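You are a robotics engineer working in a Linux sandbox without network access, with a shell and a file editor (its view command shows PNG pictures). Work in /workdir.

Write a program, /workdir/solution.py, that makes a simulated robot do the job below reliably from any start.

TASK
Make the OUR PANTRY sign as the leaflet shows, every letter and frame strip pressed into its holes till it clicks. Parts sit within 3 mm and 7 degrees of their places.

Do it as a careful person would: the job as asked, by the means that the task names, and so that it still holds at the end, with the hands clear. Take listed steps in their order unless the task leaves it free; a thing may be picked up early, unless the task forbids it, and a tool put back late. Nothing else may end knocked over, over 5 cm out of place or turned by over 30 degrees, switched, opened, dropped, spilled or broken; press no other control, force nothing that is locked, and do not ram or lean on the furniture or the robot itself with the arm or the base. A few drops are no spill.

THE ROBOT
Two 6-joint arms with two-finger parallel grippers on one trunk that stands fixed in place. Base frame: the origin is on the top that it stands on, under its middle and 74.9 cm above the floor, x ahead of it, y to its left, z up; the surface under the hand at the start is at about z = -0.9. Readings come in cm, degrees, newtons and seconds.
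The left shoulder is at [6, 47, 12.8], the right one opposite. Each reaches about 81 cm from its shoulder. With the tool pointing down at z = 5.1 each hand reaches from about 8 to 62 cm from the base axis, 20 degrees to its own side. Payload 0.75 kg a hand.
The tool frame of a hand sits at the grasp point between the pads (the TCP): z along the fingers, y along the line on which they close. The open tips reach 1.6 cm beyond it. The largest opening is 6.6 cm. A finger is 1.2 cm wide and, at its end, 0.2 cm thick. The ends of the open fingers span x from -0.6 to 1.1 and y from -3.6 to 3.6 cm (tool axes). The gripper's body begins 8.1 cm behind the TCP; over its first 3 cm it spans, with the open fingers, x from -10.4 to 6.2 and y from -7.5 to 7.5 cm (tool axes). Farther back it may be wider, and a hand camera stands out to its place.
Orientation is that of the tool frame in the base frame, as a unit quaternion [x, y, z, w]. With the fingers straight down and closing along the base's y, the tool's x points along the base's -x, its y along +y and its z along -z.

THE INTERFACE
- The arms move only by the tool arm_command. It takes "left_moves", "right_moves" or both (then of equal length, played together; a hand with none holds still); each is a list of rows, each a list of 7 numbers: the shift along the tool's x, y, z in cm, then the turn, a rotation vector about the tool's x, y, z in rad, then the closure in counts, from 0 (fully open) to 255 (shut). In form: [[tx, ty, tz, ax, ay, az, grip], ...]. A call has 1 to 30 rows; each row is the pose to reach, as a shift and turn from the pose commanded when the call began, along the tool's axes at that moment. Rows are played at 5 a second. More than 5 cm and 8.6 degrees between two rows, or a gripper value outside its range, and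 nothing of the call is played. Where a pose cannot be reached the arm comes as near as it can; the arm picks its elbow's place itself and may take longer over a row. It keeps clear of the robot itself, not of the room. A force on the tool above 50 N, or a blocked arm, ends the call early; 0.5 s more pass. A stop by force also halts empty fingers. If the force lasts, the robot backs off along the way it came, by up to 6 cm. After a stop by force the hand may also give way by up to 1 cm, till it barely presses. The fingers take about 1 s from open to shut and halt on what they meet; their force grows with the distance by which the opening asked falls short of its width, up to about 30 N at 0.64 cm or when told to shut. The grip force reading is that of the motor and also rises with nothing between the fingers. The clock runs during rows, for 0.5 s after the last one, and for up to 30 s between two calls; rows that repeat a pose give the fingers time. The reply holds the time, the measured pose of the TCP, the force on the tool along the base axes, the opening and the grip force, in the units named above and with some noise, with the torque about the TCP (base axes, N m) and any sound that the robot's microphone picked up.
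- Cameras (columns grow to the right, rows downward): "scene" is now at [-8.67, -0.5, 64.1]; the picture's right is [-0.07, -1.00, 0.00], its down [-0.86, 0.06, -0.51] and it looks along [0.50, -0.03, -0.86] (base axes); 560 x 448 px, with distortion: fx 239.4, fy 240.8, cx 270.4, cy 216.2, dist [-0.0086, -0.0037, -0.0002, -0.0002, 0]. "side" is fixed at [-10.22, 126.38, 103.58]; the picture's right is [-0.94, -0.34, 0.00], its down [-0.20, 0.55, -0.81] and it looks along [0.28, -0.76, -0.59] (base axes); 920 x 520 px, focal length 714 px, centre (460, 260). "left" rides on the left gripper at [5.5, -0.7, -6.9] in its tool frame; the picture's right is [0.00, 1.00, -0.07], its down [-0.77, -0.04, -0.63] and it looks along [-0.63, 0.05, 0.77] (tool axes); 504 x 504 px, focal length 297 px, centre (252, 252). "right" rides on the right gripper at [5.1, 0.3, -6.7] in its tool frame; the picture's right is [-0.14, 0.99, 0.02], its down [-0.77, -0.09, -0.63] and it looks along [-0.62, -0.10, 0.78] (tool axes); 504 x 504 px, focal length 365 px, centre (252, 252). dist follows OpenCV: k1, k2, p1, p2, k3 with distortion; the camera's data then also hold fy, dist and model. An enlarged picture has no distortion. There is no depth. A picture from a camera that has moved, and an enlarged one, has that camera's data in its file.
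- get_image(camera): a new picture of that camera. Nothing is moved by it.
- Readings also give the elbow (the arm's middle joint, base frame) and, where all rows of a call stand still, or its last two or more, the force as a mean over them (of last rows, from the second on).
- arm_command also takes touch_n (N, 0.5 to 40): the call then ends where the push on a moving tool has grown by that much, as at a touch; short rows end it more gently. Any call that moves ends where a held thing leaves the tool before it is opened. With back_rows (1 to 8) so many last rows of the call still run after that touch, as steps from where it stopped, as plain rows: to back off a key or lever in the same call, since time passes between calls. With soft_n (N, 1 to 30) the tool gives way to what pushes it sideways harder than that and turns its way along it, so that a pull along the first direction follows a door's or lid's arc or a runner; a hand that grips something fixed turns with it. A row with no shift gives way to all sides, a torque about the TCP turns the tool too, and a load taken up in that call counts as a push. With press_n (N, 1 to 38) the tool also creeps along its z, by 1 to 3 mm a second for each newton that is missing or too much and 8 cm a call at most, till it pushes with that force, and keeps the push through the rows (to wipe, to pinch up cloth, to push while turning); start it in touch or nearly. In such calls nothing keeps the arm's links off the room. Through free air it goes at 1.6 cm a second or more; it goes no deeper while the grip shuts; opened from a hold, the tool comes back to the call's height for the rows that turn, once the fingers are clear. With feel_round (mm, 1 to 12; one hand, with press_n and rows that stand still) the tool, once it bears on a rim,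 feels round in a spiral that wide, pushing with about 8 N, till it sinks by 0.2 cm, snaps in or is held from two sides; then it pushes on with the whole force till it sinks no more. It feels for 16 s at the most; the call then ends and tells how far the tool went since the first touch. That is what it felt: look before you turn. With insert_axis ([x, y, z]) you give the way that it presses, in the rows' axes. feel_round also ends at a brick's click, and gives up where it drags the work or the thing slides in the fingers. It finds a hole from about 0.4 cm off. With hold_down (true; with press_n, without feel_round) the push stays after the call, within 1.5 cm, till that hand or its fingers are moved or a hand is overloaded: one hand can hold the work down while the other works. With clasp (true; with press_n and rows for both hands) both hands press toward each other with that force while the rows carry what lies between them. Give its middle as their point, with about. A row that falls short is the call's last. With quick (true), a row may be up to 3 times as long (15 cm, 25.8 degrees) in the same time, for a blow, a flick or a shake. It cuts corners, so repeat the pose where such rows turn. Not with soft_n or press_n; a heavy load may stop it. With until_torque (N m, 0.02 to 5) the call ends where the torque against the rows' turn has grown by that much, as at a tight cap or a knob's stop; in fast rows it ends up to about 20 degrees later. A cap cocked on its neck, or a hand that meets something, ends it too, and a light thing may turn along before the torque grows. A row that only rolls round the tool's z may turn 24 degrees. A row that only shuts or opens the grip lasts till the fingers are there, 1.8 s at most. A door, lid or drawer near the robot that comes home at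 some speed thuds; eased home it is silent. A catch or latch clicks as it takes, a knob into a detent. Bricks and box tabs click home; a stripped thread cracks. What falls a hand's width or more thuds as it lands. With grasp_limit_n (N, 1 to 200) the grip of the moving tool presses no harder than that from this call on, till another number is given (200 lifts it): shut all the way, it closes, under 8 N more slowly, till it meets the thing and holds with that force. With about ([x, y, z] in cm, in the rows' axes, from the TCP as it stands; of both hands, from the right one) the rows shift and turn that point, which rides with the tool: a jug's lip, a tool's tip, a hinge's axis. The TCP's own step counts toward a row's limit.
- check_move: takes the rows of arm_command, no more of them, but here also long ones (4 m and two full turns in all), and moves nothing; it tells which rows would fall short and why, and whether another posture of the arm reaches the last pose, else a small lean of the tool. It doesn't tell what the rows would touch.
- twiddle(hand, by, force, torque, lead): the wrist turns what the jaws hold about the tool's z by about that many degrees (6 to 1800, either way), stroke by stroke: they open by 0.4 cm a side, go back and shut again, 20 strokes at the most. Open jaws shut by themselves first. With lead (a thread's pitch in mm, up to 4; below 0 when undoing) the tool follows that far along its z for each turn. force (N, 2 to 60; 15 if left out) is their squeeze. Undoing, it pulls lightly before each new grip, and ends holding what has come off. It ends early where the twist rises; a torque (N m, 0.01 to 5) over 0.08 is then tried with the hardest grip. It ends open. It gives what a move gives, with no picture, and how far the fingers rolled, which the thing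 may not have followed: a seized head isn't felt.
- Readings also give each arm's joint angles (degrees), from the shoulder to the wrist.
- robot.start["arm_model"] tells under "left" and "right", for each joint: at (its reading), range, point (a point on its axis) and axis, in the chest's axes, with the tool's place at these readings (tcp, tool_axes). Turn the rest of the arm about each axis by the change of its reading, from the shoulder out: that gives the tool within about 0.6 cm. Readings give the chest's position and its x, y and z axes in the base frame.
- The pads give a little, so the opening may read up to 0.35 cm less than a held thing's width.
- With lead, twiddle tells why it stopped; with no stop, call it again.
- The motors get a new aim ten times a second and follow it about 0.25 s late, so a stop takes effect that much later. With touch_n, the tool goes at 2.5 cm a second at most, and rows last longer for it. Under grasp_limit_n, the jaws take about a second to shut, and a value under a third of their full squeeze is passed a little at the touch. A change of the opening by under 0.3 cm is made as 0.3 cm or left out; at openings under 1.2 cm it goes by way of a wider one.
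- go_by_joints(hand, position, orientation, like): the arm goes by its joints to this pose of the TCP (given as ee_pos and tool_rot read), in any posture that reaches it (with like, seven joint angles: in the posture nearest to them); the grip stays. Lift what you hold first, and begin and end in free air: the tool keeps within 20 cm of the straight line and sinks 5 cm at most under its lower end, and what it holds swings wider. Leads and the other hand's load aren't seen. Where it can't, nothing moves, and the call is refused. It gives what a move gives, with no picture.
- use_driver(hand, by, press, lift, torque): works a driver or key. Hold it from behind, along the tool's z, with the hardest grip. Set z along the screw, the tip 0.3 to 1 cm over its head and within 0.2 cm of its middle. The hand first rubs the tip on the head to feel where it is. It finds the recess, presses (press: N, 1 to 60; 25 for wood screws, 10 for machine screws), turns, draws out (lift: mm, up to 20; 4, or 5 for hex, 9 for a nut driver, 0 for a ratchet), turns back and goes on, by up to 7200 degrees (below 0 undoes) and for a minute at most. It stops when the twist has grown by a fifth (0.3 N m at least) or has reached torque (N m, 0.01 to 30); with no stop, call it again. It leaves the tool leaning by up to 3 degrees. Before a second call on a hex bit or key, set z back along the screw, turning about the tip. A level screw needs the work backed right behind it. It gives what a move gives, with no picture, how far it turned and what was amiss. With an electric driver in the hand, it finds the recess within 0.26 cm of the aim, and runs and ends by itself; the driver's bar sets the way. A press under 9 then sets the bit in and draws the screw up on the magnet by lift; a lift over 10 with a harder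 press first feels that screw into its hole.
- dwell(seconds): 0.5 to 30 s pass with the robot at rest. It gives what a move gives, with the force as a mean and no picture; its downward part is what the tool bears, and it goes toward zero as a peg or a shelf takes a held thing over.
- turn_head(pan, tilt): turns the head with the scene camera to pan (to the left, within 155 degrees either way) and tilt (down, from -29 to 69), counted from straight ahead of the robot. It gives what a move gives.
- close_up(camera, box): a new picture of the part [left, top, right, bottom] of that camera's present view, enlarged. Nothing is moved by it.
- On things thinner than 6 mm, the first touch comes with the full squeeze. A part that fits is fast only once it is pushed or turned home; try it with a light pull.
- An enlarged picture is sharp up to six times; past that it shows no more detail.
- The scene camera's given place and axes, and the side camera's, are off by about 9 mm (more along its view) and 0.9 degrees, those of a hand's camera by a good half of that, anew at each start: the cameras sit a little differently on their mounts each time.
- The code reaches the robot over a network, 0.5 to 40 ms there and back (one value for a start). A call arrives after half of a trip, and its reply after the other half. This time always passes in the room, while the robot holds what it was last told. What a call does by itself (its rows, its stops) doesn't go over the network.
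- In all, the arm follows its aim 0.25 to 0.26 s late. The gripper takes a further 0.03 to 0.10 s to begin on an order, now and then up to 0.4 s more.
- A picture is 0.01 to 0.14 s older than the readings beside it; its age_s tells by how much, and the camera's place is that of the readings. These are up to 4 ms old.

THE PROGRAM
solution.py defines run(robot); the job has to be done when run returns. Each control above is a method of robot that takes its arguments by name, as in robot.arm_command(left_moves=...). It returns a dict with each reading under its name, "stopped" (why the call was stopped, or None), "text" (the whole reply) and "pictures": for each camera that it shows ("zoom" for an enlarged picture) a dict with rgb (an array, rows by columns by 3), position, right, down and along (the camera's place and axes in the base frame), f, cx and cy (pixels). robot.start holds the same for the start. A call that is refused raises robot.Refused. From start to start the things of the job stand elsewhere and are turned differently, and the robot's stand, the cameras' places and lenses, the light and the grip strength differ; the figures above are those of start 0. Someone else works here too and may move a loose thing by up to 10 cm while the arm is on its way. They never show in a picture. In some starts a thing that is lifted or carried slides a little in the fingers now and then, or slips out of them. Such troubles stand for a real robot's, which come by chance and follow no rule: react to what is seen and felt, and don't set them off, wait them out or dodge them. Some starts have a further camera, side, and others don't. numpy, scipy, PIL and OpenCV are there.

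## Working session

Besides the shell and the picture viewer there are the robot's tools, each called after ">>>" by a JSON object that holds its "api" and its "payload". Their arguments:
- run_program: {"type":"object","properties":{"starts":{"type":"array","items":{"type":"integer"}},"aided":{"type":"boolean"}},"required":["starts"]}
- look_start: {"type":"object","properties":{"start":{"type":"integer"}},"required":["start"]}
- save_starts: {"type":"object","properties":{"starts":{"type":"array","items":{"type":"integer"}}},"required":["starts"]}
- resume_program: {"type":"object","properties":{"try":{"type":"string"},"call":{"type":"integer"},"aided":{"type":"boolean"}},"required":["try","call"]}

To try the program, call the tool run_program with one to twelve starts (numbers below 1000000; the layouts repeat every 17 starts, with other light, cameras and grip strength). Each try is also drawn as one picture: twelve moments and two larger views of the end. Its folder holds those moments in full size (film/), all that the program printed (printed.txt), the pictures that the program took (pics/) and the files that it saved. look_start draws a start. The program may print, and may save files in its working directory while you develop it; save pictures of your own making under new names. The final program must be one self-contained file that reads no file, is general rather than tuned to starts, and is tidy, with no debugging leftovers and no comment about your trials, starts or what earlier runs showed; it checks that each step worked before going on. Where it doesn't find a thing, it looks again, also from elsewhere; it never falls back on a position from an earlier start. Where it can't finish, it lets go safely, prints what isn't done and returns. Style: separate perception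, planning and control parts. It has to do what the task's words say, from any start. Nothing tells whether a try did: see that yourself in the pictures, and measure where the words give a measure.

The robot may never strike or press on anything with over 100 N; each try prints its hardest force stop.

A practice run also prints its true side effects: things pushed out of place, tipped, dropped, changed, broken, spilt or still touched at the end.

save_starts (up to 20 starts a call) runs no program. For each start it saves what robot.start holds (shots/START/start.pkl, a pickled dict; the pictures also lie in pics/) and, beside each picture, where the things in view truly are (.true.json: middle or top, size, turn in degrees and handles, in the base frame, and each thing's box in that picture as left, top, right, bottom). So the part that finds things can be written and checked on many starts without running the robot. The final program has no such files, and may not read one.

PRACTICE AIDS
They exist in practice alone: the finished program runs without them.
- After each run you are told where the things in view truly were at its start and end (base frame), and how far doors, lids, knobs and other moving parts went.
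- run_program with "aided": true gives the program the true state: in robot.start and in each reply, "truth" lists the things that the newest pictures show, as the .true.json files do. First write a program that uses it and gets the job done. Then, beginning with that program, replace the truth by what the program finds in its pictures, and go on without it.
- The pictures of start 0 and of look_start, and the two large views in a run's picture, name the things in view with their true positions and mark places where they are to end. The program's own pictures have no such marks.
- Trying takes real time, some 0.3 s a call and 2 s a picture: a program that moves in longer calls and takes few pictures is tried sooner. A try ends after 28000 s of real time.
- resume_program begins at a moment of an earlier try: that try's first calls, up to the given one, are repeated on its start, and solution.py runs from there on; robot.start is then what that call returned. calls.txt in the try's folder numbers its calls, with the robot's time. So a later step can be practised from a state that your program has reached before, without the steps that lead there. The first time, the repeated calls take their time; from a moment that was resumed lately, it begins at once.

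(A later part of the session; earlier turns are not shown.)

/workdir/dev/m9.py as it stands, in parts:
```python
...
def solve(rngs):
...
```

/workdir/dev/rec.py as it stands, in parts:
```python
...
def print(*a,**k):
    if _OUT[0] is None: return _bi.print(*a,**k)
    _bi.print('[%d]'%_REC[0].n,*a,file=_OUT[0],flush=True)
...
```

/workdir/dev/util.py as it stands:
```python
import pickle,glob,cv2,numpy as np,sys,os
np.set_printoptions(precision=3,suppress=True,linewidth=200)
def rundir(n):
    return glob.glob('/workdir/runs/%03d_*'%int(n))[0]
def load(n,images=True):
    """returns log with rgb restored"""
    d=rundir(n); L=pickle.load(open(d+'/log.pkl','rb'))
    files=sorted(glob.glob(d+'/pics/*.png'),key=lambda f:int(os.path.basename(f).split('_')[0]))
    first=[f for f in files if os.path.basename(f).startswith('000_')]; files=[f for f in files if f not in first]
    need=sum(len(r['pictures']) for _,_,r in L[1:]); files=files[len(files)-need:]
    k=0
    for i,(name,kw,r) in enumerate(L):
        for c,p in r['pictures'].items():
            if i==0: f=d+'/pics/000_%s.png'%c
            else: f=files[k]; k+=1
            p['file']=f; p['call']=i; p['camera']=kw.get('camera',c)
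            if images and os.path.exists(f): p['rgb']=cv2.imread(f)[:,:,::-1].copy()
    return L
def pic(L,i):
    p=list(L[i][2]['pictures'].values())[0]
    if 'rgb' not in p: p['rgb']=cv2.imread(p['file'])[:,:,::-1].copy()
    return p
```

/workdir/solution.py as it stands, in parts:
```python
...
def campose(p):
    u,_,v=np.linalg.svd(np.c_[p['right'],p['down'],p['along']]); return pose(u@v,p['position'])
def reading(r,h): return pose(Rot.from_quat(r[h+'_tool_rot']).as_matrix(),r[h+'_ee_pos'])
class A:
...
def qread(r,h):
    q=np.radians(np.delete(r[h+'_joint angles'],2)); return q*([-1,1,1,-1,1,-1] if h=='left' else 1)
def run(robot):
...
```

```bash
cd /workdir
mkdir -p src; cat > src/00_geometry.py <<'EOF'
"""Builds the OUR PANTRY sign with two arms.

Parts of the file: geometry, the kit, the robot's model, perception, planning, control, the job.
Lengths are in cm, forces in N and angles in rad; a pose is a 4 x 4 matrix in the base frame.
"""
import itertools
from dataclasses import dataclass

import cv2
import numpy as np
from scipy.optimize import least_squares
from scipy.spatial import cKDTree
from scipy.spatial.transform import Rotation

# ======================================================================================
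# Geometry
# ======================================================================================

DEG = np.pi / 180
UP = np.array([0.0, 0.0, 1.0])
DOWN = np.diag([-1.0, 1.0, -1.0])  # fingers straight down, camera looking ahead
norm = np.linalg.norm
inv = np.linalg.inv


def rot_x(angle):
    c, s = np.cos(angle), np.sin(angle)
    return np.array([[1, 0, 0], [0, c, -s], [0, s, c]])


def rot_y(angle):
    c, s = np.cos(angle), np.sin(angle)
    return np.array([[c, 0, s], [0, 1, 0], [-s, 0, c]])


def rot_z(angle):
    c, s = np.cos(angle), np.sin(angle)
    return np.array([[c, -s, 0], [s, c, 0], [0, 0, 1]])


def make_pose(rotation=None, position=(0, 0, 0)):
    pose = np.eye(4)
    pose[:3, 3] = position
    if rotation is not None:
        pose[:3, :3] = rotation
    return pose


def shifted(pose, shift):
    return make_pose(pose[:3, :3], pose[:3, 3] + shift)


def from_vector(vector):
    """Pose from a shift and a rotation vector."""
    return make_pose(cv2.Rodrigues(np.array(vector[3:6], float))[0], vector[:3])


def to_vector(pose):
    return np.r_[pose[:3, 3], Rotation.from_matrix(pose[:3, :3]).as_rotvec()]


def nudged(pose, vector):
    """The pose shifted, and turned about its own origin, along the base axes."""
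    step = from_vector(vector)
    return make_pose(step[:3, :3] @ pose[:3, :3], pose[:3, 3] + step[:3, 3])


def difference(pose, reference):
    """The vector that nudges the reference onto the pose."""
    return to_vector(make_pose(pose[:3, :3] @ reference[:3, :3].T, pose[:3, 3] - reference[:3, 3]))


def transform(pose, points):
    return np.asarray(points, float) @ pose[:3, :3].T + pose[:3, 3]


def at_height(points, z):
    points = np.asarray(points, float)
    return np.concatenate([points[..., :2], np.full(points.shape[:-1] + (1,), z)], axis=-1)


def unit(vectors):
    return vectors / np.maximum(norm(vectors, axis=-1, keepdims=True), 1e-12)


def grid(*axes):
    return np.stack(np.meshgrid(*axes, indexing='ij'), axis=-1).reshape(-1, len(axes))


def yaw_of(pose):
    return np.arctan2(pose[1, 0], pose[0, 0])


def angle_between(a, b):
    return np.arccos(np.clip(unit(a) @ unit(b), -1, 1))


def distance_to_segment(points, a, b):
    along = np.clip((points - a) @ (b - a) / max((b - a) @ (b - a), 1e-9), 0, 1)
    return norm(points - a - along[..., None] * (b - a), axis=-1)


def sample(image, pixels):
    """Interpolated values of an image at an array of (column, row) places."""
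    flat = np.clip(pixels, -1e4, 1e4).astype(np.float32).reshape(-1, 2)
    rows = np.pad(flat, ((0, -len(flat) % 256 + 256), (0, 0))).reshape(-1, 256, 2)
    values = cv2.remap(image, rows, None, cv2.INTER_LINEAR, borderMode=cv2.BORDER_REPLICATE)
    return values.reshape(-1, *image.shape[2:])[:len(flat)].reshape(pixels.shape[:-1] + image.shape[2:])


class Setback(Exception):
    """A step did not work; the job may try it again."""


EOF
python3 - <<'EOF'
import pickle,textwrap,numpy as np
d=pickle.load(open('/workdir/dev/letters.pkl','rb'))
R=[(a+b)/2 for a,b in zip(d['R'][2],d['r'][2])]; d['R']=(d['R'][0],np.array([[-1.665,1.815],[1.335,-1.785]]).round(2),[r.round(2) for r in R])
fmt=lambda P:', '.join('(%g,\x00%g)'%(round(x,2)+0.,round(y,2)+0.) for x,y in P)
s='LETTER_OUTLINES = {\n'
for k in 'OURPANTY':
    loops=[]
    for i,P in enumerate(d[k][2]):
        loops.append('\n'.join(textwrap.wrap('['+fmt(P)+']',106,initial_indent=("    '%s': ["%k) if i==0 else ' '*10,subsequent_indent=' '*11,break_on_hyphens=False)).replace('\x00',' '))
    s+=',\n'.join(loops)+'],\n'
s+='}\nLETTER_PEGS = {\n'
for a in ('OU','RP','AN','TY'): s+='    '+' '.join("'%s': [%s],"%(k,fmt(d[k][1]).replace('\x00',' ')) for k in a)+'\n'
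s+='}\n'
head='''# ======================================================================================
# The kit, at its nominal size. Its true size is measured at every start.
# ======================================================================================

'''
open('/workdir/src/10_kitdata.py','w').write(head+s)
EOF
cat > src/11_kit.py <<'EOF'
STRIP_SIZES = {'long strip': (33.6, 12.0), 'short strip': (16.66, 5.5)}  # length, peg to middle
STRIP_WIDTH, STRIP_HEIGHT, LETTER_HEIGHT, PEG_LENGTH = 1.6, 1.8, 1.4, 0.8
SIGN_SIZE = np.array([33.6, 20.0, 1.3])
HOLDER_HEIGHT = 1.4
LEAFLET_WIDTH, LEAFLET_LENGTH, LEAFLET_LEAN = 42.0, 29.7, 27 * DEG

# The leaflet's steps; each part with its place (x, y, turn in degrees) on the sign.
LEAFLET_STEPS = [
    [('U', 0.02, 3.61, 0), ('R', 4.825, 3.615, 0), ('O', -4.79, 3.64, 0)],
    [('N', -2.34, -3.66, 0), ('P', -11.69, -3.73, 0), ('A', -7.01, -3.67, 0)],
    [('R', 7.075, -3.675, 0), ('T', 2.3, -3.67, 0), ('Y', 11.75, -3.62, 0)],
    [('long strip', 0, 9.2, 0), ('long strip', 0, -9.2, 0)],
    [('short strip', -16, 0, 90), ('short strip', 16, 0, 90)],
]


class Shape:
    """A flat part with two pegs. Its frame lies in its underside, with z up through its face."""

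    FIELD_STEP, FIELD_BORDER = 0.025, 3.0

    def __init__(self, kind, scale):
        self.kind, self.is_letter = kind, kind in LETTER_OUTLINES
        if self.is_letter:
            loops, pegs, height = LETTER_OUTLINES[kind], LETTER_PEGS[kind], LETTER_HEIGHT
        else:
            length, peg = STRIP_SIZES[kind]
            loops = [np.array([(-1, -1), (1, -1), (1, 1), (-1, 1)]) * (length / 2, STRIP_WIDTH / 2)]
            pegs, height = [(-peg, 0), (peg, 0)], STRIP_HEIGHT
        self.scale, self.height, self.peg_length = scale, height * scale, PEG_LENGTH * scale
        self.loops = [self._oriented(np.array(loop) * scale, k == 0) for k, loop in enumerate(loops)]
        self.half_size = abs(self.loops[0]).max(axis=0)
        self.middle = UP * self.height / 2
        self.pegs = at_height(np.array(pegs) * scale, 0)
        self.peg_tips = at_height(self.pegs, -self.peg_length)
        self.corners = np.vstack([at_height(self.loops[0], z) for z in (0, self.height)] + [self.peg_tips])
        reversible = kind in 'ON' or not self.is_letter
        self.symmetries = [make_pose(rot_z(k * np.pi)) for k in range(1 + reversible)]
        self._make_field()
        self._make_edges()

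    @staticmethod
    def _oriented(loop, outer):
        """The loop run so that the material lies to its left."""
        return loop if (cv2.contourArea(np.float32(loop), True) > 0) == outer else loop[::-1]

    def _make_field(self):
        self._field_origin = -self.half_size - self.FIELD_BORDER
        columns, rows = np.ceil(-2 * self._field_origin / self.FIELD_STEP).astype(int)
        inside = np.zeros((rows, columns), np.uint8)
        loops = [np.int32(np.round((loop - self._field_origin) / self.FIELD_STEP)) for loop in self.loops]
        cv2.fillPoly(inside, loops, 1)
        self._field = self.FIELD_STEP * (cv2.distanceTransform(1 - inside, cv2.DIST_L2, 5)
                                         - cv2.distanceTransform(inside, cv2.DIST_L2, 5))

    def _make_edges(self):
        """Points on the edges, each with its tangent and the normals of the two faces that meet there."""
        edges = []
        for loop in self.loops:
            starts = at_height(loop, 0)
            ends = np.roll(starts, -1, axis=0)
            tangents = unit(ends - starts)
            normals = np.cross(tangents, UP)
            for k, (start, end, tangent, normal) in enumerate(zip(starts, ends, tangents, normals)):
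                count = int(np.clip(round(norm(end - start) / 0.22), 2, 44))
                for share in (np.arange(count) + 0.6) / (count + 0.2):
                    point = start + share * (end - start)
                    edges += [(point + UP * self.height, tangent, UP, normal), (point, tangent, -UP, normal)]
                convex = np.cross(tangents[k - 1], tangent)[2] > 0
                if convex and tangents[k - 1] @ tangent < 0.6:
                    for share in np.linspace(0.2, 0.8, 3 if self.is_letter else 6):
                        edges.append((start + UP * self.height * share, UP, normals[k - 1], normal))
        self.edge_points, self.edge_tangents, *self.edge_faces = np.swapaxes(edges, 0, 1)

    def outline_distance(self, points):
        """Signed distance from the outline, in the part's plane; negative inside."""
        return sample(self._field, (points[..., :2] - self._field_origin) / self.FIELD_STEP)

    def distance(self, points):
        return np.maximum(self.outline_distance(points), abs(points[..., 2] - self.height / 2) - self.height / 2)

    def hides(self, points, eye, margin):
        """Whether the part, grown by the margin, stands between each point and the eye."""
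        ray = eye - points
        ray[abs(ray) < 1e-9] = 1e-9
        reach = np.r_[self.half_size, self.height / 2] + margin
        near, far = (self.middle - reach - points) / ray, (self.middle + reach - points) / ray
        enter = np.maximum(np.minimum(near, far).max(axis=1), 0)
        leave = np.minimum(np.maximum(near, far).min(axis=1), 1)
        hidden = leave > enter
        if self.is_letter and hidden.any():
            shares = np.linspace(enter[hidden], leave[hidden], 14, axis=1)
            way = points[hidden, None] + shares[..., None] * ray[hidden, None]
            hidden[hidden] = self.outline_distance(way).min(axis=1) < margin
        return hidden

    def tipped_poses(self):
        """The two poses in which the part rests on a bare surface at z = 0."""
        if not self.is_letter:
            return [make_pose(rot_x(side * 90 * DEG), (0, side * self.height / 2, self.half_size[1]))
                    for side in (1, -1)]
        axis = unit(self.pegs[1] - self.pegs[0])
        across = (at_height(self.loops[0], 0) - self.pegs[0]) @ np.cross(axis, UP)
        pivot = self.peg_tips[0]
        return [from_vector(np.r_[at_height(pivot, 0), axis * np.arctan(self.peg_length / reach)])
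                @ make_pose(position=-pivot) for reach in (across.max(), across.min())]


@dataclass(eq=False)
class Part:
    shape: Shape
    pose: np.ndarray
    score: float = 0.0

    @property
    def middle(self):
        return transform(self.pose, self.shape.middle)


def slot_pose(slot, scale):
    _, x, y, turn = slot
    return make_pose(rot_z(turn * DEG), (x * scale, y * scale, 0))


def slot_holes(slot):
    kind = slot[0]
    pegs = LETTER_PEGS.get(kind) or [(side * STRIP_SIZES[kind][1], 0) for side in (-1, 1)]
    return transform(slot_pose(slot, 1.0), at_height(pegs, 0))


SLOTS = [slot for step in LEAFLET_STEPS for slot in step]
SIGN_HOLES = np.vstack([slot_holes(slot) for slot in SLOTS])


EOF
cat > src/20_robot.py <<'EOF'
# ======================================================================================
# The robot's model
# ======================================================================================

HANDS = ('left', 'right')
FULL_GAP = 6.6
FINGER_END = np.array([0.37, 0.0, 1.6])  # middle of the shut fingers' end, in the tool frame


def finger_section(back):
    """Corners (x, y outward from the pad, z) of a finger, so far back from its end:
    outer near, inner near, inner far and outer far, as the hand's camera sees them."""
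    near, far = 0.87 + 0.193 * back, -0.13 - 0.358 * back
    inner, outer = 0.098 * back - 0.015, 0.14 + 0.461 * back
    return at_height([(near, outer), (near, inner), (far, inner), (far, outer)], FINGER_END[2] - back)


def on_fingers(points, gap):
    """Points of one finger, placed on both fingers in the tool frame."""
    return [(points + (0, gap / 2, 0)) * (1, side, 1) for side in (-1, 1)]


class Kinematics:
    """One arm: its joints as read, and the corrections that give the true places of tool and camera."""

    def __init__(self, start, hand):
        model = start['arm_model'][hand]
        self.hand, self.side = hand, 1 if hand == 'left' else -1
        self._used = [k for k, (low, high) in enumerate(model['range']) if high > low]
        points = np.array(model['point'])[self._used] + start['chest position']
        axes = np.array(model['axis'])[self._used]
        tool = make_pose(np.transpose(model['tool_axes']), start[hand + '_ee_pos'])
        self.shoulder, elbow, wrist = points[1], points[2], points[4]
        self.lengths = norm(np.diff([self.shoulder, elbow, wrist, tool[:3, 3]], axis=0), axis=1)
        self._signs = np.sign([axes[0, 2], 1, 1, axes[3] @ (wrist - elbow), 1, axes[5] @ tool[:3, 2]])
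        self._crank = angle_between(elbow - self.shoulder, UP) - model['at'][self._used[1]] * DEG
        self.limits = np.sort(np.array(model['range'])[self._used] * self._signs[:, None] * DEG, axis=1)
        self.stated_mount = from_vector(to_vector(inv(tool) @ stated_pose(start['pictures'][hand])))
        self.set_errors(np.zeros(len(ARM_ERROR_SPREAD)))

    def set_errors(self, errors):
        self.offsets, self.give = errors[:6], errors[6:10]
        self.mount = self.stated_mount @ from_vector(errors[10:16])

    def chain(self, q):
        """Places of shoulder, elbow, wrist and TCP, the joints' axes and the tool's rotation."""
        base = rot_z(q[0])
        elbow = self.shoulder + base @ rot_y(q[1] + self._crank)[:, 2] * self.lengths[0]
        forearm = base @ rot_y(q[1] + q[2]) @ rot_z(q[3])
        wrist = elbow + forearm[:, 2] * self.lengths[1]
        tool = forearm @ rot_y(q[4]) @ rot_z(q[5])
        places = np.array([self.shoulder, elbow, wrist, wrist + tool[:, 2] * self.lengths[2]])
        return places, np.array([UP, base[:, 1], base[:, 1], forearm[:, 2], forearm[:, 1], tool[:, 2]]), tool

    def forward(self, q):
        places, _, rotation = self.chain(q)
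        return make_pose(rotation, places[3])

    def jacobian(self, q, point=None):
        places, axes, _ = self.chain(q)
        point = places[3] if point is None else point
        return np.vstack([np.cross(axes, point - places[[0, 0, 1, 2, 2, 2]]).T, axes.T])

    def inverse(self, pose):
        """Joints for a pose, with the elbow up and the wrist bent down; None if out of reach."""
        upper, lower, tool = self.lengths
        wrist = pose[:3, 3] - tool * pose[:3, 2] - self.shoulder
        cosine = (wrist @ wrist - upper ** 2 - lower ** 2) / (2 * upper * lower)
        if abs(cosine) >= 1:
            return None
        bend, turn = np.arccos(cosine), np.arctan2(wrist[1], wrist[0])
        lift = np.arccos(wrist[2] / norm(wrist)) - np.arctan2(lower * np.sin(bend), upper + lower * cosine)
        rest = (rot_z(turn) @ rot_y(lift + bend)).T @ pose[:3, :3]
        return np.array([turn, lift - self._crank, bend + self._crank, np.arctan2(rest[1, 2], rest[0, 2]),
                         np.arccos(np.clip(rest[2, 2], -1, 1)), np.arctan2(rest[2, 1], -rest[2, 0])])

    def joints_in(self, reply):
        """The joints as read, refined by the finer reading of the tool's pose."""
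        q = np.array(reply[self.hand + '_joint angles'])[self._used] * self._signs * DEG
        read = make_pose(Rotation.from_quat(reply[self.hand + '_tool_rot']).as_matrix(), reply[self.hand + '_ee_pos'])
        weights = np.repeat([0.04, 0.8], 3)
        rows = np.vstack([self.jacobian(q) * weights[:, None], np.eye(6)])
        return q + np.linalg.lstsq(rows, np.r_[difference(read, self.forward(q)) * weights, np.zeros(6)])[0]

    def load(self, q):
        """The share of its greatest gravity load that each joint bears."""
        (shoulder, elbow, wrist, _), axes, tool = self.chain(q)
        hand = tool[:, 2]
        forearm = 0.85 * unit(wrist - elbow) + 0.15 * hand
        arm = 0.65 * unit(elbow - shoulder) + 0.35 * forearm
        levers = np.array([UP, arm, forearm, hand, hand, UP])
        return levers[:, 0] * axes[:, 1] - levers[:, 1] * axes[:, 0]

    def _error(self, q):
        return self.offsets + np.r_[0, self.give, 0] * self.load(q)

    def tool_pose(self, q):
        """Where the tool truly is when the joints read q."""
        return self.forward(q + self._error(q))

    def joints_for(self, pose):
        """The readings at which the tool truly has this pose; None unless it is well within reach."""
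        true = self.inverse(pose)
        if true is None:
            return None
        q = true - self._error(true - self._error(true))
        inside = np.all(q > self.limits[:, 0] + 5 * DEG) and np.all(q < self.limits[:, 1] - 5 * DEG)
        return q if inside and q[2] - self._crank > 20 * DEG and q[4] > 15 * DEG else None


def stated_pose(picture):
    """A camera's pose as its picture gives it: x to the right, y down, z along the view."""
    left, _, right = np.linalg.svd(np.column_stack([picture['right'], picture['down'], picture['along']]))
    return make_pose(left @ right, picture['position'])


# Joint zeros, give under load of four joints, and the shift and turn of the camera on its bracket.
ARM_ERROR_SPREAD = np.r_[np.array([1, 1, 1, 2, 2, 5, 0.7, 0.7, 0.7, 0.7]) * DEG, 0.4, 0.4, 0.8, [0.5 * DEG] * 3]


EOF
cat > src/30_views.py <<'EOF'
# ======================================================================================
# Perception
# ======================================================================================

class View:
    """An undistorted picture with its camera's pose and a mask of where the robot is in the way."""

    def __init__(self, picture, pose):
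        self.rgb = np.asarray(picture['rgb'], np.float32)
        self.grey = cv2.GaussianBlur(self.rgb @ np.float32([0.25, 0.5, 0.25]), (0, 0), 0.7)
        self.f, self.centre = picture['f'], np.array([picture['cx'], picture['cy']]) - 0.5
        self.pose, self.stated = pose, stated_pose(picture)
        self.covered = np.zeros(self.grey.shape, np.uint8)

    @property
    def eye(self):
        return self.pose[:3, 3]

    def project(self, points, camera=None):
        camera = self.pose if camera is None else camera
        local = (points - camera[:3, 3]) @ camera[:3, :3]
        return local[..., :2] / np.maximum(local[..., 2:], 0.05) * self.f + self.centre

    def on_plane(self, pixels, z, camera=None):
        camera = self.pose if camera is None else camera
        rays = at_height((pixels - self.centre) / self.f, 1) @ camera[:3, :3].T
        return camera[:3, 3] + rays * (z - camera[2, 3]) / np.minimum(rays[..., 2:], -1e-3)

    def pixels_per_cm(self, points):
        return self.f / np.maximum((points - self.eye) @ self.pose[:3, 2], 1.0)

    def cover(self, points):
        """Marks the convex body with these corners as being in the way."""
        ahead = points[(points - self.eye) @ self.pose[:3, 2] > 0.3]
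        if len(ahead) > 2:
            cv2.fillConvexPoly(self.covered, cv2.convexHull(np.int32(self.project(ahead).round())), 1)

    def shows(self, pixels, border=3):
        inside = np.all((pixels > border) & (pixels < np.array(self.grey.shape[::-1]) - 1 - border), axis=-1)
        return inside & (sample(self.covered, pixels) == 0)


def finger_hulls(gap, margin):
    """Corners of the two fingers in the tool frame, grown by the margin except at their pads."""
    growth = margin * np.array([(1, 1, 1), (1, -0.3, 1), (-1, -0.3, 1), (-1, 1, 1)])
    return on_fingers(np.vstack([finger_section(0) + growth, finger_section(7.5) * (1.3, 1.3, 1)
                                 + growth - [(0, 0, 0), (0, 0.5, 0), (0, 0.5, 0), (0, 0, 0)]]), gap)


def find_spots(view):
    """Middles of the small dark ellipses on a light ground."""
    grey = view.grey
    ground = cv2.morphologyEx(grey, cv2.MORPH_CLOSE, np.ones((51, 51), np.uint8))
    count, labels, stats, middles = cv2.connectedComponentsWithStats(np.uint8(grey < 0.58 * ground), connectivity=4)
    turns = np.arange(32) * np.pi / 16
    rays, spots = np.arange(32), []
    for label in range(1, count):
        x, y, width, height, area = stats[label]
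        if area < 5 or max(width, height) > 60 or not view.shows(middles[label], max(width, height) / 2 + 3):
            continue
        rows, columns = np.nonzero(labels[y:y + height, x:x + width] == label)
        spread, axes = np.linalg.eigh(np.cov(columns, rows, bias=True) + np.eye(2) / 12)
        radii = 2 * np.sqrt(spread)
        if area < 0.8 * np.pi * radii.prod() or radii[1] > 3.5 * radii[0]:
            continue
        rim = np.column_stack([np.cos(turns), np.sin(turns)]) @ (axes * radii) @ axes.T
        reach = rim + 3 * unit(rim)
        profiles = sample(grey, middles[label] + reach[:, None] * np.linspace(0, 1, 24)[:, None])
        light = np.median(profiles[:, -1])
        level = (light + profiles.min(axis=1)) / 2
        step = np.argmax(profiles > level[:, None], axis=1)
        if np.mean((profiles[:, -1] > 0.65 * light) & (step > 0)) < 0.9 or profiles.min() > 0.55 * light:
            continue
        inner, outer = profiles[rays, step - 1], profiles[rays, step]
        crossing = (step - 1 + (level - inner) / (outer - inner + 1e-6)) / 23
        outline = (middles[label] + reach * crossing[:, None])[step > 0]
        spots.append(cv2.fitEllipse(np.float32(outline))[0])
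    return np.reshape(spots, (-1, 2))


@dataclass
class SignSight:
    """A camera's pose in the frame of the nominal sign, with its covariance and the holes that gave it."""
    camera: np.ndarray
    covariance: np.ndarray
    count: int


def hole_pairings(points, holes, count=6):
    """The likeliest ways to lay the points (complex numbers) onto the pattern of holes."""
    tree = cKDTree(np.column_stack([holes.real, holes.imag]))
    first, second = np.nonzero(~np.eye(len(holes), dtype=bool))
    pairs = [(i, j) for i, j in itertools.combinations(range(len(points)), 2) if 5 < abs(points[i] - points[j]) < 16]
    found = []
    for i, j in pairs[::len(pairs) // 40 + 1]:
        factors = (holes[second] - holes[first]) / (points[j] - points[i])
        keep = abs(abs(factors) - 1) < 0.2
        laid = (points - points[i]) * factors[keep, None] + holes[first[keep], None]
        misses, nearest = tree.query(np.stack([laid.real, laid.imag], axis=-1))
        merit = np.exp(-(misses / 0.35) ** 2).sum(axis=1)
        if len(merit):
            found.append((merit.max(), misses[merit.argmax()], nearest[merit.argmax()]))
    return [entry[1:] for entry in sorted(found, key=lambda entry: -entry[0])[:count]]


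def sight_sign(view, z, scale, holes=SIGN_HOLES, least=10):
    """Recognises the sign by its pattern of holes, wherever it lies near the height z."""
    spots, best = find_spots(view), None
    if len(spots) < least:
        return None
    flat = view.on_plane(spots, z) / scale
    tree = cKDTree(holes)
    lens = np.array([[view.f, 0, view.centre[0]], [0, view.f, view.centre[1]], [0, 0, 1]])
    for misses, nearest in hole_pairings(flat[:, 0] + 1j * flat[:, 1], holes[:, 0] + 1j * holes[:, 1]):
        for tolerance in (0.5, 0.5, 0.3, 0.15, 0.1):
            used = misses < tolerance
            if len(set(nearest[used])) < 6:
                break
            matched, pixels = holes[nearest[used]], spots[used]
            _, turn, shift = cv2.solvePnP(matched, pixels, lens, None, flags=cv2.SOLVEPNP_SQPNP)
            camera = inv(from_vector(np.r_[shift.ravel(), turn.ravel()]))
            misses, nearest = tree.query(view.on_plane(spots, 0, camera))
        else:
            level = angle_between(camera[2, :3], view.pose[2, :3]) < 12 * DEG
            if level and len(matched) >= least and (best is None or len(matched) > len(best[1])):
                best = camera, matched, pixels
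    if best is None:
        return None
    camera, matched, pixels = best
    fit = least_squares(lambda x: (view.project(matched, camera @ from_vector(x)) - pixels).ravel() / 0.15,
                        np.zeros(6), loss='soft_l1')
    return SignSight(camera @ from_vector(fit.x), inv(fit.jac.T @ fit.jac), len(matched))


def steepest_rise(grey, pixels, normals, reach):
    """How far along each normal the picture brightens most, within the reach in pixels."""
    steps = np.arange(-reach, reach + 0.1, 0.5)
    slopes = np.gradient(sample(grey, pixels[:, None] + steps[:, None] * normals[:, None]), axis=1)
    best, rows = slopes[:, 1:-1].argmax(axis=1) + 1, np.arange(len(pixels))
    before, peak, after = (slopes[rows, best + k] for k in (-1, 0, 1))
    return steps[best] + np.clip(0.25 * (before - after) / (before - 2 * peak + after - 1e-9), -0.5, 0.5)


def find_finger_ends(views, gap, mount):
    """The ends of the two open fingers in the frame of the hand's camera, from pictures taken with it."""
    view = views[0]
    grey = np.log(np.mean([each.grey for each in views], axis=0) + 60)
    end = finger_section(0)
    lines = [(finger_section(2.5)[0], end[0], 14), (end[1], end[2], 8), (end[2], finger_section(3.5)[2], 14)]
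    points = np.vstack([np.linspace(a, b, count + 2)[1:-1] for a, b, count in lines])
    ahead = points + np.vstack([np.tile(0.001 * (b - a), (count, 1)) for a, b, count in lines])
    sides = np.repeat([-1, 1], len(points))[:, None]
    points, ahead = np.vstack(on_fingers(points, gap)), np.vstack(on_fingers(ahead, gap))
    normals = unit(view.project(ahead, mount) - view.project(points, mount))[:, ::-1] * (-1, 1) * sides
    shifts = grid(np.arange(-1.2, 1.21, 0.08), np.arange(-1.2, 1.21, 0.08), np.arange(-2.1, 2.11, 0.15))
    pixels = view.project(transform(inv(mount), points) - shifts[:, None], np.eye(4))
    soft = cv2.GaussianBlur(grey, (0, 0), 2)
    contrast = np.minimum(sample(soft, pixels + 2 * normals) - sample(soft, pixels - 2 * normals), 0.6)
    change = np.r_[shifts[contrast.sum(axis=1).argmax()], 0, 0, 0]
    for reach in (6, 3, 2):
        pixels = view.project(points, mount @ from_vector(change))
        edges = pixels + normals * steepest_rise(np.exp(grey), pixels, normals, reach)[:, None]

        def misfit(x):
            return np.r_[((view.project(points, mount @ from_vector(x)) - edges) * normals).sum(axis=1) / 0.3,
                         x / ARM_ERROR_SPREAD[10:]]
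        change = least_squares(misfit, change, loss='soft_l1', x_scale='jac').x
    return transform(inv(mount @ from_vector(change)), on_fingers(FINGER_END, gap))


def whitened(sight, camera, scale, slack):
    """How far a camera's pose over the sign is from what it saw, in standard deviations."""
    miss = to_vector(inv(sight.camera) @ make_pose(camera[:3, :3], camera[:3, 3] / scale))
    covariance = sight.covariance + np.diag(np.repeat([slack, slack / 20], 3) ** 2)
    return np.linalg.solve(np.linalg.cholesky(covariance), miss)


def calibrate(sign, scene_camera, scene_sights, arms):
    """Solves for the sign's pose and scale, the scene camera's pose and the errors of the arms.

    Each arm comes as (kinematics, [(joints, sight), ...], finger ends as its camera sees them);
    the kinematics are corrected in place."""
    spread = np.r_[10, 10, 3, 1, 0.1, 1, 1, 2, [DEG] * 3, np.tile(ARM_ERROR_SPREAD, len(arms))]

    def unpack(x):
        x = x * spread
        for (kinematics, _, _), errors in zip(arms, x[11:].reshape(len(arms), len(ARM_ERROR_SPREAD))):
            kinematics.set_errors(errors)
        return nudged(sign, np.r_[x[:3], 0, 0, x[3]]), 1 + x[4], scene_camera @ from_vector(x[5:11])

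    def misfit(x):
        pose, scale, camera = unpack(x)
        to_sign = inv(pose)
        terms = [x] + [whitened(sight, to_sign @ camera, scale, 0.005) for sight in scene_sights]
        for kinematics, sights, finger_ends in arms:
            terms += [whitened(sight, to_sign @ kinematics.tool_pose(q) @ kinematics.mount, scale, 0.025)
                      for q, sight in sights]
            terms.append((transform(kinematics.mount, finger_ends) - on_fingers(FINGER_END, FULL_GAP)).ravel() / 0.03)
        return np.concatenate(terms)

    fit = least_squares(misfit, np.zeros(len(spread)), max_nfev=8)
    fit = least_squares(misfit, fit.x, loss='soft_l1', f_scale=2.0, max_nfev=8)
    return (*unpack(fit.x), np.sqrt(np.mean(fit.fun[len(spread):] ** 2)))


EOF
cat > dev/build.sh <<'EOF'
#!/bin/bash
cd /workdir
cat src/*.py > dev/sol.py
if [ "$1" = final ]; then cat src/*.py | grep -v '# DEBUG$' > solution.py; else cat src/*.py $1 dev/rec.py > solution.py; fi
python3 -m py_compile solution.py
EOF
chmod +x dev/build.sh; cat src/*.py > dev/sol.py
cat > dev/t1.py <<'EOF'
from util import *
from sol import *
import time
L=load(4); st=L[0][2]; K={h:Kinematics(st,h) for h in HANDS}; arms=[]
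print(K['left'].lengths,K['left']._crank/DEG,K['left']._signs)
t=time.time()
for h,ids in (('left',range(10,55,2)),('right',range(99,146,2))):
    k=K[h]; S=[];V=[]
    for i in ids:
        if not L[i][2]['pictures']: continue
        p=pic(L,i); q=k.inverse(stated_pose(p)@inv(k.stated_mount)); v=View(p,stated_pose(p)); V.append(v)
        s=sight_sign(v,.5,1.0)
        if s: S.append((q,s)); s.i=i
        print(s.count if s else None,end=' ')
    arms.append((k,S,find_finger_ends(V,6.6,k.stated_mount)))
print(time.time()-t)
sign,scale,cam,rms=calibrate(make_pose(rot_z(171*DEG),[31,-7.9,.45]),np.eye(4),[],arms); print(time.time()-t)
print(sign[:3,3],yaw_of(sign)/DEG,scale*33.6,rms)
for k,S,f in arms:
    print(k.offsets/DEG,k.give/DEG,to_vector(inv(k.stated_mount)@k.mount),transform(k.mount,f).ravel())
    for q,s in S[:14]:
        C=s.camera.copy(); C[:3,3]*=scale; T=sign@C@inv(k.mount)
        dq=(k.joints_in(L[s.i-1][2])-k.joints_in(L[s.i-3][2]))/DEG if 'left_ee_pos' in L[s.i-3][2] else 0
        print(s.i,difference(T,k.tool_pose(q))[:3].round(2),((k.inverse(T)-q-k._error(q))/DEG).round(2),np.round(dq))
EOF
cd dev; python3 t1.py
```

```text
[30.588 30.01  19.973] 11.216563526892134 [-1.  1.  1. -1.  1. -1.]
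None 15 18 20 13 17 17 None 13 19 14 20 17 18 None 11 18 None 14 16 11 12 18 15 17 19 None 14 12 18 12 17 15 12 17 12 15 19 17 18 24 13 13 16 21 2.155611991882324
4.832458019256592
[31.317 -7.947  0.515] 171.50107271090755 32.10083014356718 0.8540258320187053
[ 0.396 -0.658 -0.456 -1.416 -0.634  0.274] [0.285 0.489 0.188 0.1  ] [-0.302 -0.066  1.103  0.002  0.005 -0.009] [ 0.416 -3.317  1.599  0.365  3.282  1.632]
12 [ 0.01 -0.04  0.03] [ 0.06  0.06 -0.16 -0.2   0.11  0.27] [-17. -23.  30.  15. -26. -63.]
14 [ 0.03 -0.02  0.07] [ 0.08 -0.1   0.02 -0.13 -0.14  0.18] [-3.  3. -8.  3. 11. 86.]
16 [ 0.01  0.04 -0.09] [0.03 0.07 0.04 0.01 0.04 0.03] [ 23.  11. -16. -27.   8. -17.]
18 [ 0.    0.   -0.02] [ 0.02  0.02 -0.01 -0.04 -0.    0.06] [-12.   4.  -3.  21.   4. -30.]
20 [-0.04  0.01 -0.01] [-0.04 -0.04  0.08 -0.   -0.03  0.01] [  2.   2.  -2. -17.  11.  37.]
22 [ 0.01  0.05 -0.01] [ 0.03 -0.05  0.11 -0.01 -0.01  0.01] [  1.   0.  -6.  12. -10. -18.]
26 [-0.06 -0.02 -0.03] [-0.03 -0.02  0.1  -0.14 -0.12  0.09] [ 10.   0.  -1. -11. -20. -25.]
28 [-0.01 -0.02  0.01] [ 0.01 -0.04  0.07 -0.09 -0.12  0.05] [ -7.  -5.   0.  14.   6. -25.]
30 [ 0.06 -0.01  0.07] [ 0.11 -0.18  0.15 -0.07 -0.27  0.1 ] [-8.  1. -9.  3. 25. 27.]
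32 [ 0.03 -0.01 -0.01] [ 0.02 -0.02  0.06  0.02 -0.11 -0.06] [ 10.   9. -16. -11.  12. -27.]
34 [ 0.02  0.   -0.01] [ 0.06  0.07 -0.08 -0.1   0.09  0.1 ] [  3. -12.  26.  -6. -35. -77.]
36 [-0.02  0.04  0.  ] [ 0.02 -0.18  0.35 -0.03 -0.12 -0.16] [  4.  28. -49.   1.  37.  86.]
40 [-0.02 -0.02  0.05] [-0.02 -0.08  0.04 -0.03 -0.05 -0.05] [-10.   8.  -3.  18.  -6. 112.]
42 [ 0.05  0.03 -0.02] [ 0.06  0.06 -0.06  0.01  0.09 -0.02] [   2.   -9.    5.  -16.    1. -100.]
[-0.361 -0.767  0.159  1.194 -0.927  4.273] [ 0.425  0.161  0.298 -0.025] [ 0.136  0.244 -0.964  0.004 -0.007  0.005] [ 0.371 -3.302  1.602  0.4    3.298  1.561]
99 [-0.   -0.03 -0.01] [-0.02 -0.06  0.1   0.01 -0.06 -0.05] [ 85.  47. -25.   4. -22. -26.]
101 [ 0.01 -0.01  0.02] [-0.04  0.04 -0.11  0.07  0.19 -0.07] [ -3.  -0.  10.   1. -18. -29.]
103 [ 0.   -0.03 -0.02] [-0.02 -0.05  0.11 -0.01 -0.07  0.04] [ -7.  14. -35.  12.  36.  84.]
105 [-0.   -0.01  0.03] [-0.04 -0.01 -0.05  0.1   0.12 -0.06] [  8. -15.  28. -11. -36.  69.]
109 [-0.01 -0.   -0.  ] [ 0.04 -0.1   0.16 -0.06 -0.16  0.06] [ -1.  20. -41.  -9.  50.  75.]
111 [0.01 0.   0.03] [ 0.03 -0.01 -0.05 -0.08  0.05  0.1 ] [-12.   2.   7.   4. -22. -74.]
113 [ 0.02 -0.01 -0.01] [-0.01  0.    0.02 -0.03 -0.03 -0.01] [  2. -11.  10. -12.  -1.   6.]
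115 [ 0.01 -0.01 -0.01] [-0.04  0.08 -0.11  0.05  0.17 -0.04] [-4.  2.  5. 22. -4. -9.]
117 [-0.01 -0.02 -0.01] [ 0.01 -0.05  0.09 -0.02 -0.06  0.03] [  6.  10. -22.  -6.  22.  85.]
119 [-0.01  0.04  0.  ] [ 0.05  0.03 -0.04 -0.05 -0.05  0.05] [  7. -14.  21. -17. -30.  -5.]
121 [-0.01  0.01 -0.  ] [-0.04 -0.    0.02  0.12 -0.03 -0.17] [  0.  -1.   9.  10.   5. -78.]
123 [ 0.    0.04 -0.  ] [ 0.02  0.04 -0.06 -0.03 -0.02  0.02] [ 6. -1. -6. -8.  9. 72.]
125 [-0.02 -0.02  0.  ] [-0.04 -0.05  0.1   0.15 -0.04 -0.1 ] [-17.   4.  -1.  22. -18.  39.]
127 [0.02 0.01 0.  ] [-0.03  0.05 -0.08  0.06  0.07 -0.1 ] [   1.   -5.   14.  -16.   -7. -101.]
```

```bash
cd /workdir; cat > src/50_control.py <<'EOF'
# ======================================================================================
# Control
# ======================================================================================

ROW_TIME = 0.2


class Link:
    """The robot, with its latest readings and a count of the clicks heard."""

    def __init__(self, robot):
        self.robot, self.readings, self.clicks = robot, robot.start, 0

    def call(self, name, **arguments):
        try:
            reply = getattr(self.robot, name)(**arguments)
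        except self.robot.Refused as refusal:
            raise Setback(f'{name} was refused: {refusal}') from refusal
        if 'left_ee_pos' in reply:
            self.readings = reply
            self.clicks += reply['text'].lower().count('click')
            extra = [l for l in reply['text'].split('\n') if not l.startswith(('t:', 'left_', 'right_', 'chest', 'head', 'left joints allow', 'right joints allow'))]  # DEBUG
            if extra or reply['stopped']: print('   !!', extra, reply['stopped'])  # DEBUG
        return reply


class Lag:
    """Learns how far each soft joint comes to rest from its command, by its load and its heading."""

    SAG = np.array([0, 1.2, 0.4, 0.3, 0.4, 0]) * DEG
    FRICTION = np.array([0.14, 0.65, 0.42, 0.13, 0.15, 0.2]) * DEG

    def __init__(self):
        self.weights = np.column_stack([self.SAG, -self.FRICTION, np.zeros((6, 2))])
        spread = np.column_stack([self.SAG * 0.5, np.outer(self.FRICTION, [0.4, 0.3, 0.3])])
        self.covariance = np.array([np.diag(row ** 2) for row in spread])

    @staticmethod
    def _features(load, heading):
        return np.column_stack([load, heading, heading * abs(load), np.ones(6)])

    def expected(self, load, heading):
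        return (self.weights * self._features(load, heading)).sum(axis=1)

    def learn(self, load, heading, miss, joints, travel):
        features = self._features(load, heading)
        for joint in np.flatnonzero(joints):
            covariance, row = self.covariance[joint], features[joint]
            covariance += np.diag([0, 1, 0, 1]) * (self.FRICTION[joint] * (0.03 + min(travel / 100, 0.15))) ** 2
            noise = (0.04 + min(travel / 200, 0.1)) * DEG
            gain = covariance @ row / (row @ covariance @ row + noise ** 2)
            self.weights[joint] += gain * miss[joint]
            covariance -= np.outer(gain, row @ covariance)


class Arm:
    """Moves one arm along paths of joint readings, making up for its sag and friction."""

    LEAST_STEP = np.array([0.25, 0.6, 0.6, 0.5, 0.6, 0.6]) * DEG  # shorter moves of a joint stick and jump

    def __init__(self, link, hand):
        self.link, self.hand = link, hand
        self.kinematics, self.lag = Kinematics(link.robot.start, hand), Lag()
        self.aim, self.heading = self.q, np.zeros(6)
        self.command = self.kinematics.forward(self.aim)
        self.opening = FULL_GAP

    @property
    def q(self):
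        return self.kinematics.joints_in(self.link.readings)

    @property
    def pose(self):
        return self.kinematics.tool_pose(self.q)

    @property
    def gap(self):
        return self.link.readings[self.hand + '_finger_gap']

    @property
    def force(self):
        readings = self.link.readings
        return np.array(readings.get(self.hand + '_mean force', readings[self.hand + '_force']))

    def joints_for(self, pose):
        q = self.kinematics.joints_for(pose)
        if q is None:
            raise Setback(f'a pose is out of reach of the {self.hand} hand')
        return q

    def jump(self, q):
        """Goes through free air by the robot's own planner, which also fixes the commanded pose."""
        pose = self.kinematics.forward(q - self.lag.expected(self.kinematics.load(q), np.zeros(6)))
        self.link.call('go_by_joints', hand=self.hand, position=pose[:3, 3].tolist(),
                       orientation=Rotation.from_matrix(pose[:3, :3]).as_quat().tolist())
        self.command, self.aim, self.heading = pose, q, np.zeros(6)

    def _play(self, commands, **options):
        """Plays commanded joint angles, one a row."""
        grip = float(np.clip(255 * (1 - self.opening / FULL_GAP), 0, 255))
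        poses = []
        for pose in map(self.kinematics.forward, commands):
            last = poses[-1] if poses else self.command
            step = difference(pose, last)
            count = int(max(norm(step[:3]) / 4.5, norm(step[3:]) / (7.5 * DEG))) + 1
            poses += [nudged(last, step * (k + 1) / count) for k in range(count)]
        while poses:
            steps = [to_vector(inv(self.command) @ pose) for pose in poses[:30]]
            steps = list(itertools.takewhile(lambda step: norm(step[3:]) < 2.0, steps))
            reply = self.link.call('arm_command', **options,
                                   **{self.hand + '_moves': [[*step.tolist(), grip] for step in steps]})
            self.command, poses = poses[len(steps) - 1], poses[len(steps):]
            if reply['stopped'] or 'out of reach' in reply['text']:
                self.aim = self.q
                self.command = self.kinematics.forward(self.aim)
                raise Setback(f'the {self.hand} arm stopped: {reply["stopped"] or "out of reach"}')

    def follow(self, path, free=True, push=0.0, rest=1):
        """Follows joint readings row by row; push is added to the commands. In free air it learns its lag."""
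        load, commands, run = self.kinematics.load, [], np.zeros(6)
        travel = 40 * abs(path[-1] - self.aim)[:5].max()
        for q, extra in zip(path, np.broadcast_to(push, (len(path), 6))):
            step = q - self.aim
            heading = np.where(abs(step) > 1e-5, np.sign(step), self.heading)
            if not commands and np.any(heading != self.heading):
                commands.append(self.aim + extra - self.lag.expected(load(self.aim), heading))
            run = np.where(heading == self.heading, run, 0) + abs(step)
            self.aim, self.heading = q, heading
            commands.append(q + extra - self.lag.expected(load(q), heading))
        self._play(commands + commands[-1:] * rest)
        if free:
            self.lag.learn(load(self.aim), self.heading, self.q - self.aim, run > 0.95 * self.LEAST_STEP, travel)

    @staticmethod
    def _eased(rows):
        """Shares of a way for at least so many rows at full speed, with a gentle start and end."""
        count = int(np.ceil(rows)) + 2
        speeds = np.minimum(np.minimum(np.arange(1, count + 1) / 2, np.arange(count, 0, -1) ** 1.5 / 5), 1)
        return np.cumsum(speeds) / speeds.sum()

    def swing(self, q, speed=18.0):
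        """Goes straight in joint space."""
        way = np.linspace(self.aim, q, 5)
        steps = [difference(*map(self.kinematics.forward, pair)) for pair in zip(way[1:], way)]
        length = 4 * max(max(norm(step[:3]), norm(step[3:]) * 29) for step in steps)
        self.follow([self.aim + share * (q - self.aim) for share in self._eased(length / speed / ROW_TIME)])

    def glide(self, pose, speed=8.0, **options):
        """Takes the tool to a true pose along a straight line."""
        start = self.kinematics.tool_pose(self.aim)
        step = difference(pose, start)
        rows = max(norm(step[:3]), norm(step[3:]) * 20) / speed / ROW_TIME
        self.follow([self.joints_for(nudged(start, share * step)) for share in self._eased(rows)], **options)

    def set_opening(self, opening, rows=1, **options):
        self.opening = opening
        self._play([self.kinematics.inverse(self.command)] * rows, **options)


EOF
cat > dev/e3.py <<'EOF'
def zoom(link,cam,point,width):
    p=link.robot.start['pictures']['scene']; v=View(p,cam); uv=v.project(np.array(point,float)); w=width*v.pixels_per_cm(np.array(point,float))/2; h=w*.8
    uv=np.clip(uv,(w,h),(560-w,448-h))
    p=link.call('close_up',camera='scene',box=[int(x) for x in(uv[0]-w,uv[1]-h,uv[0]+w,uv[1]+h)])['pictures']['zoom']
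    return View(p,cam)
def viewpoints(arm,sign,n=11):
    k=arm.kinematics; rng=np.random.default_rng(1); v=View(arm.link.robot.start['pictures'][arm.hand],k.mount)
    for hull in finger_hulls(FULL_GAP,.2): v.cover(hull)
    holes=transform(sign,SIGN_HOLES); C=[]
    for _ in range(4000):
        pos=np.array([rng.uniform(18,42),sign[1,3]+k.side*rng.uniform(-10,28),rng.uniform(8,18)])
        aim=sign[:3,3]+rng.normal(0,5,3)-pos
        T=make_pose(rot_z(np.arctan2(aim[1],aim[0]))@DOWN@rot_y(rng.uniform(-22,22)*DEG)@rot_x(rng.uniform(-18,18)*DEG),pos)
        q=k.joints_for(T)
        if q is None or q[2]<38*DEG or q[4]>115*DEG: continue
        loc=transform(inv(T),holes)
        if (v.shows(v.project(loc),25)&(norm(loc-v.eye,axis=1)<38)).sum()>=16: C.append(q)
    C=np.array(C); W=C/C.std(0); ch=[int(norm(W-W.mean(0),axis=1).argmin())]
    while len(ch)<n: ch.append(int(np.min([norm(W-W[c],axis=1) for c in ch],0).argmax()))
    print(len(C),'candidates')
    return sorted(C[ch],key=lambda q:q[5])
def run(robot):
    link=Link(robot); arms={h:Arm(link,h) for h in HANDS}
    park={h:a.kinematics.inverse(make_pose(DOWN,[26,a.kinematics.side*58,22])) for h,a in arms.items()}
    for h,a in arms.items(): a.jump(park[h])
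    link.call('turn_head',pan=0,tilt=57); link.call('dwell',seconds=.5)
    cam=stated_pose(link.call('get_image',camera='scene')['pictures']['scene'])
    V=[zoom(link,cam,(34,y,0),52) for y in (-3,30,-36)]+[zoom(link,cam,(58,0,10),66)]
    s=sight_sign(V[0],.7,1.0); C=s.camera.copy(); sc=(cam[2,3]-.7)/C[2,3]; C[:3,3]*=sc; B=cam@inv(C); sign=make_pose(rot_z(yaw_of(B)),[*B[:2,3],.7]); print(sign[:3,3],yaw_of(sign)/DEG,sc*33.6,s.count)
    data=[]
    for h,a in arms.items():
        k=a.kinematics; S=[];W=[]
        for q in viewpoints(a,sign):
            a.swing(q); p=link.call('get_image',camera=h)['pictures'][h]; v=View(p,stated_pose(p)); W.append(v)
            g=sight_sign(v,sign[2,3],sc); qq=k.inverse(v.stated@inv(k.stated_mount)); print(h,q/DEG,(a.q-q)/DEG,g and g.count)
            if g: S.append((qq,g))
        data.append((k,S,find_finger_ends(W,FULL_GAP,k.stated_mount))); a.swing(park[h])
    sign,scale,cam,rms=calibrate(sign,cam,[s],data); print('CAL',sign[:3,3],yaw_of(sign)/DEG,scale*33.6,rms)
    for h,a in arms.items():
        k=a.kinematics; print(k.offsets/DEG,k.give/DEG,to_vector(inv(k.stated_mount)@k.mount)); print(a.lag.weights.T/DEG)
        T=make_pose(DOWN,sign[:3,3]+[-2,k.side*7,1.6]); a.swing(a.joints_for(shifted(T,UP*12)))
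        if h=='left':
            for yaw in (0,90,-90):
                a.swing(a.joints_for(shifted(T,UP*12)@make_pose(rot_z(yaw*DEG)))); zoom(link,cam,T[:3,3]+UP*20,30)
                p=robot.start['pictures']['side']; v=View(p,stated_pose(p)); uv=v.project(T[:3,3]+UP*20); link.call('close_up',camera='side',box=[int(x) for x in(uv[0]-110,uv[1]-62,uv[0]+110,uv[1]+62)])
            a.swing(a.joints_for(shifted(T,UP*12)))
        G=shifted(T,UP*1.0); qg=a.joints_for(G); qs=a.joints_for(shifted(G,UP*1.2)); d=qg-qs
        small=abs(d)<a.LEAST_STEP; qs=np.where(small,qg-np.where(d<0,-1,1)*a.LEAST_STEP,qs); print('d',d/DEG)
        a.glide(shifted(G,UP*2))
        for rows in (3,3,3,3,6,6,6,6,12,12,12):
            a.swing(qs,5); a.follow([qs+(qg-qs)*x for x in a._eased(rows)]); print('ilc',rows,difference(a.pose,G)[:3],(a.q-qg)/DEG,a.force)
        a.set_opening(0.,2,grasp_limit_n=200); link.call('get_image',camera=h)
        for z in (.6,.3,0,-.3,-.6,-1,-1.5,-2,-2.5,-3,-3.5,-4):
            a.glide(shifted(T,UP*z),2,free=False,rest=2); print('press',z,difference(a.pose,T)[:3],(a.q-a.aim)/DEG,a.force,link.readings[h+'_moment'],'J',k.jacobian(a.q)[2])
            if abs(a.force[2])>32: break
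        link.call('get_image',camera=h)
        a.glide(shifted(T,UP*12),free=False); a.set_opening(FULL_GAP); a.swing(park[h])
EOF
dev/build.sh dev/e3.py
```

```text
(no output)
```

>>> {"api": "run_program", "payload": {"starts": [8], "aided": true}}

```text
start 8: the program ran to its end; ended at 281 s after 149 calls; force stops 0; side effects: none; picture: runs/007_start8/film.png
truly, at the start (base frame, cm): sign board middle [27.0, 0.8, 0.0], turned -85.0 degrees; o-shaped letter middle [32.2, 30.2, 1.0], turned 92.0 degrees; u-shaped letter middle [24.2, 35.5, 1.0], turned -88.0 degrees; r-shaped letter middle [39.9, 30.4, 1.0], turned -88.0 degrees; p-shaped letter middle [31.9, 35.8, 1.0], turned -89.0 degrees; a-shaped letter middle [24.6, 24.4, 1.0], turned -88.0 degrees; n-shaped letter middle [39.7, 36.0, 1.0], turned 92.0 degrees; t-shaped letter middle [32.3, 24.7, 1.0], turned -88.0 degrees; r-shaped letter middle [24.4, 29.9, 1.0], turned -88.0 degrees; y-shaped letter middle [40.0, 24.9, 1.0], turned -88.0 degrees; long frame strip middle [33.5, -25.9, 1.2], turned -162.0 degrees; long frame strip middle [36.1, -33.8, 1.2], turned -162.0 degrees; short frame strip middle [34.6, -19.1, 0.1], turned 94.0 degrees; short frame strip middle [37.4, -37.8, 1.2], turned 108.0 degrees; letter board middle [32.1, 30.2, 0.0], turned -88.0 degrees; pantry sign leaflet middle [59.6, 9.0, 12.6], turned -83.0 degrees
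truly, at the end (base frame, cm): sign board middle [27.1, 0.8, 0.0], turned -85.0 degrees; o-shaped letter middle [32.2, 30.2, 1.0], turned 92.0 degrees; u-shaped letter middle [24.2, 35.5, 1.0], turned -88.0 degrees; r-shaped letter middle [39.9, 30.4, 1.0], turned -88.0 degrees; p-shaped letter middle [31.9, 35.8, 1.0], turned -89.0 degrees; a-shaped letter middle [24.6, 24.4, 1.0], turned -88.0 degrees; n-shaped letter middle [39.7, 36.0, 1.0], turned 92.0 degrees; t-shaped letter middle [32.3, 24.7, 1.0], turned -88.0 degrees; r-shaped letter middle [24.4, 29.9, 1.0], turned -88.0 degrees; y-shaped letter middle [40.0, 24.9, 1.0], turned -88.0 degrees; long frame strip middle [33.5, -25.9, 1.2], turned -162.0 degrees; long frame strip middle [36.1, -33.8, 1.2], turned -162.0 degrees; short frame strip middle [34.6, -19.1, 0.1], turned 94.0 degrees; short frame strip middle [37.4, -37.8, 1.2], turned 108.0 degrees; striped tea towel middle [12.1, -78.5, 1.8], its own corners [[23.3, -85.2, 0.9], [12.0, -73.0, 0.0], [15.9, -72.5, 1.0], [4.1, -89.8, 0.0]], 29% lying open; frame board middle [35.4, -31.8, 0.0], turned -72.0 degrees
```

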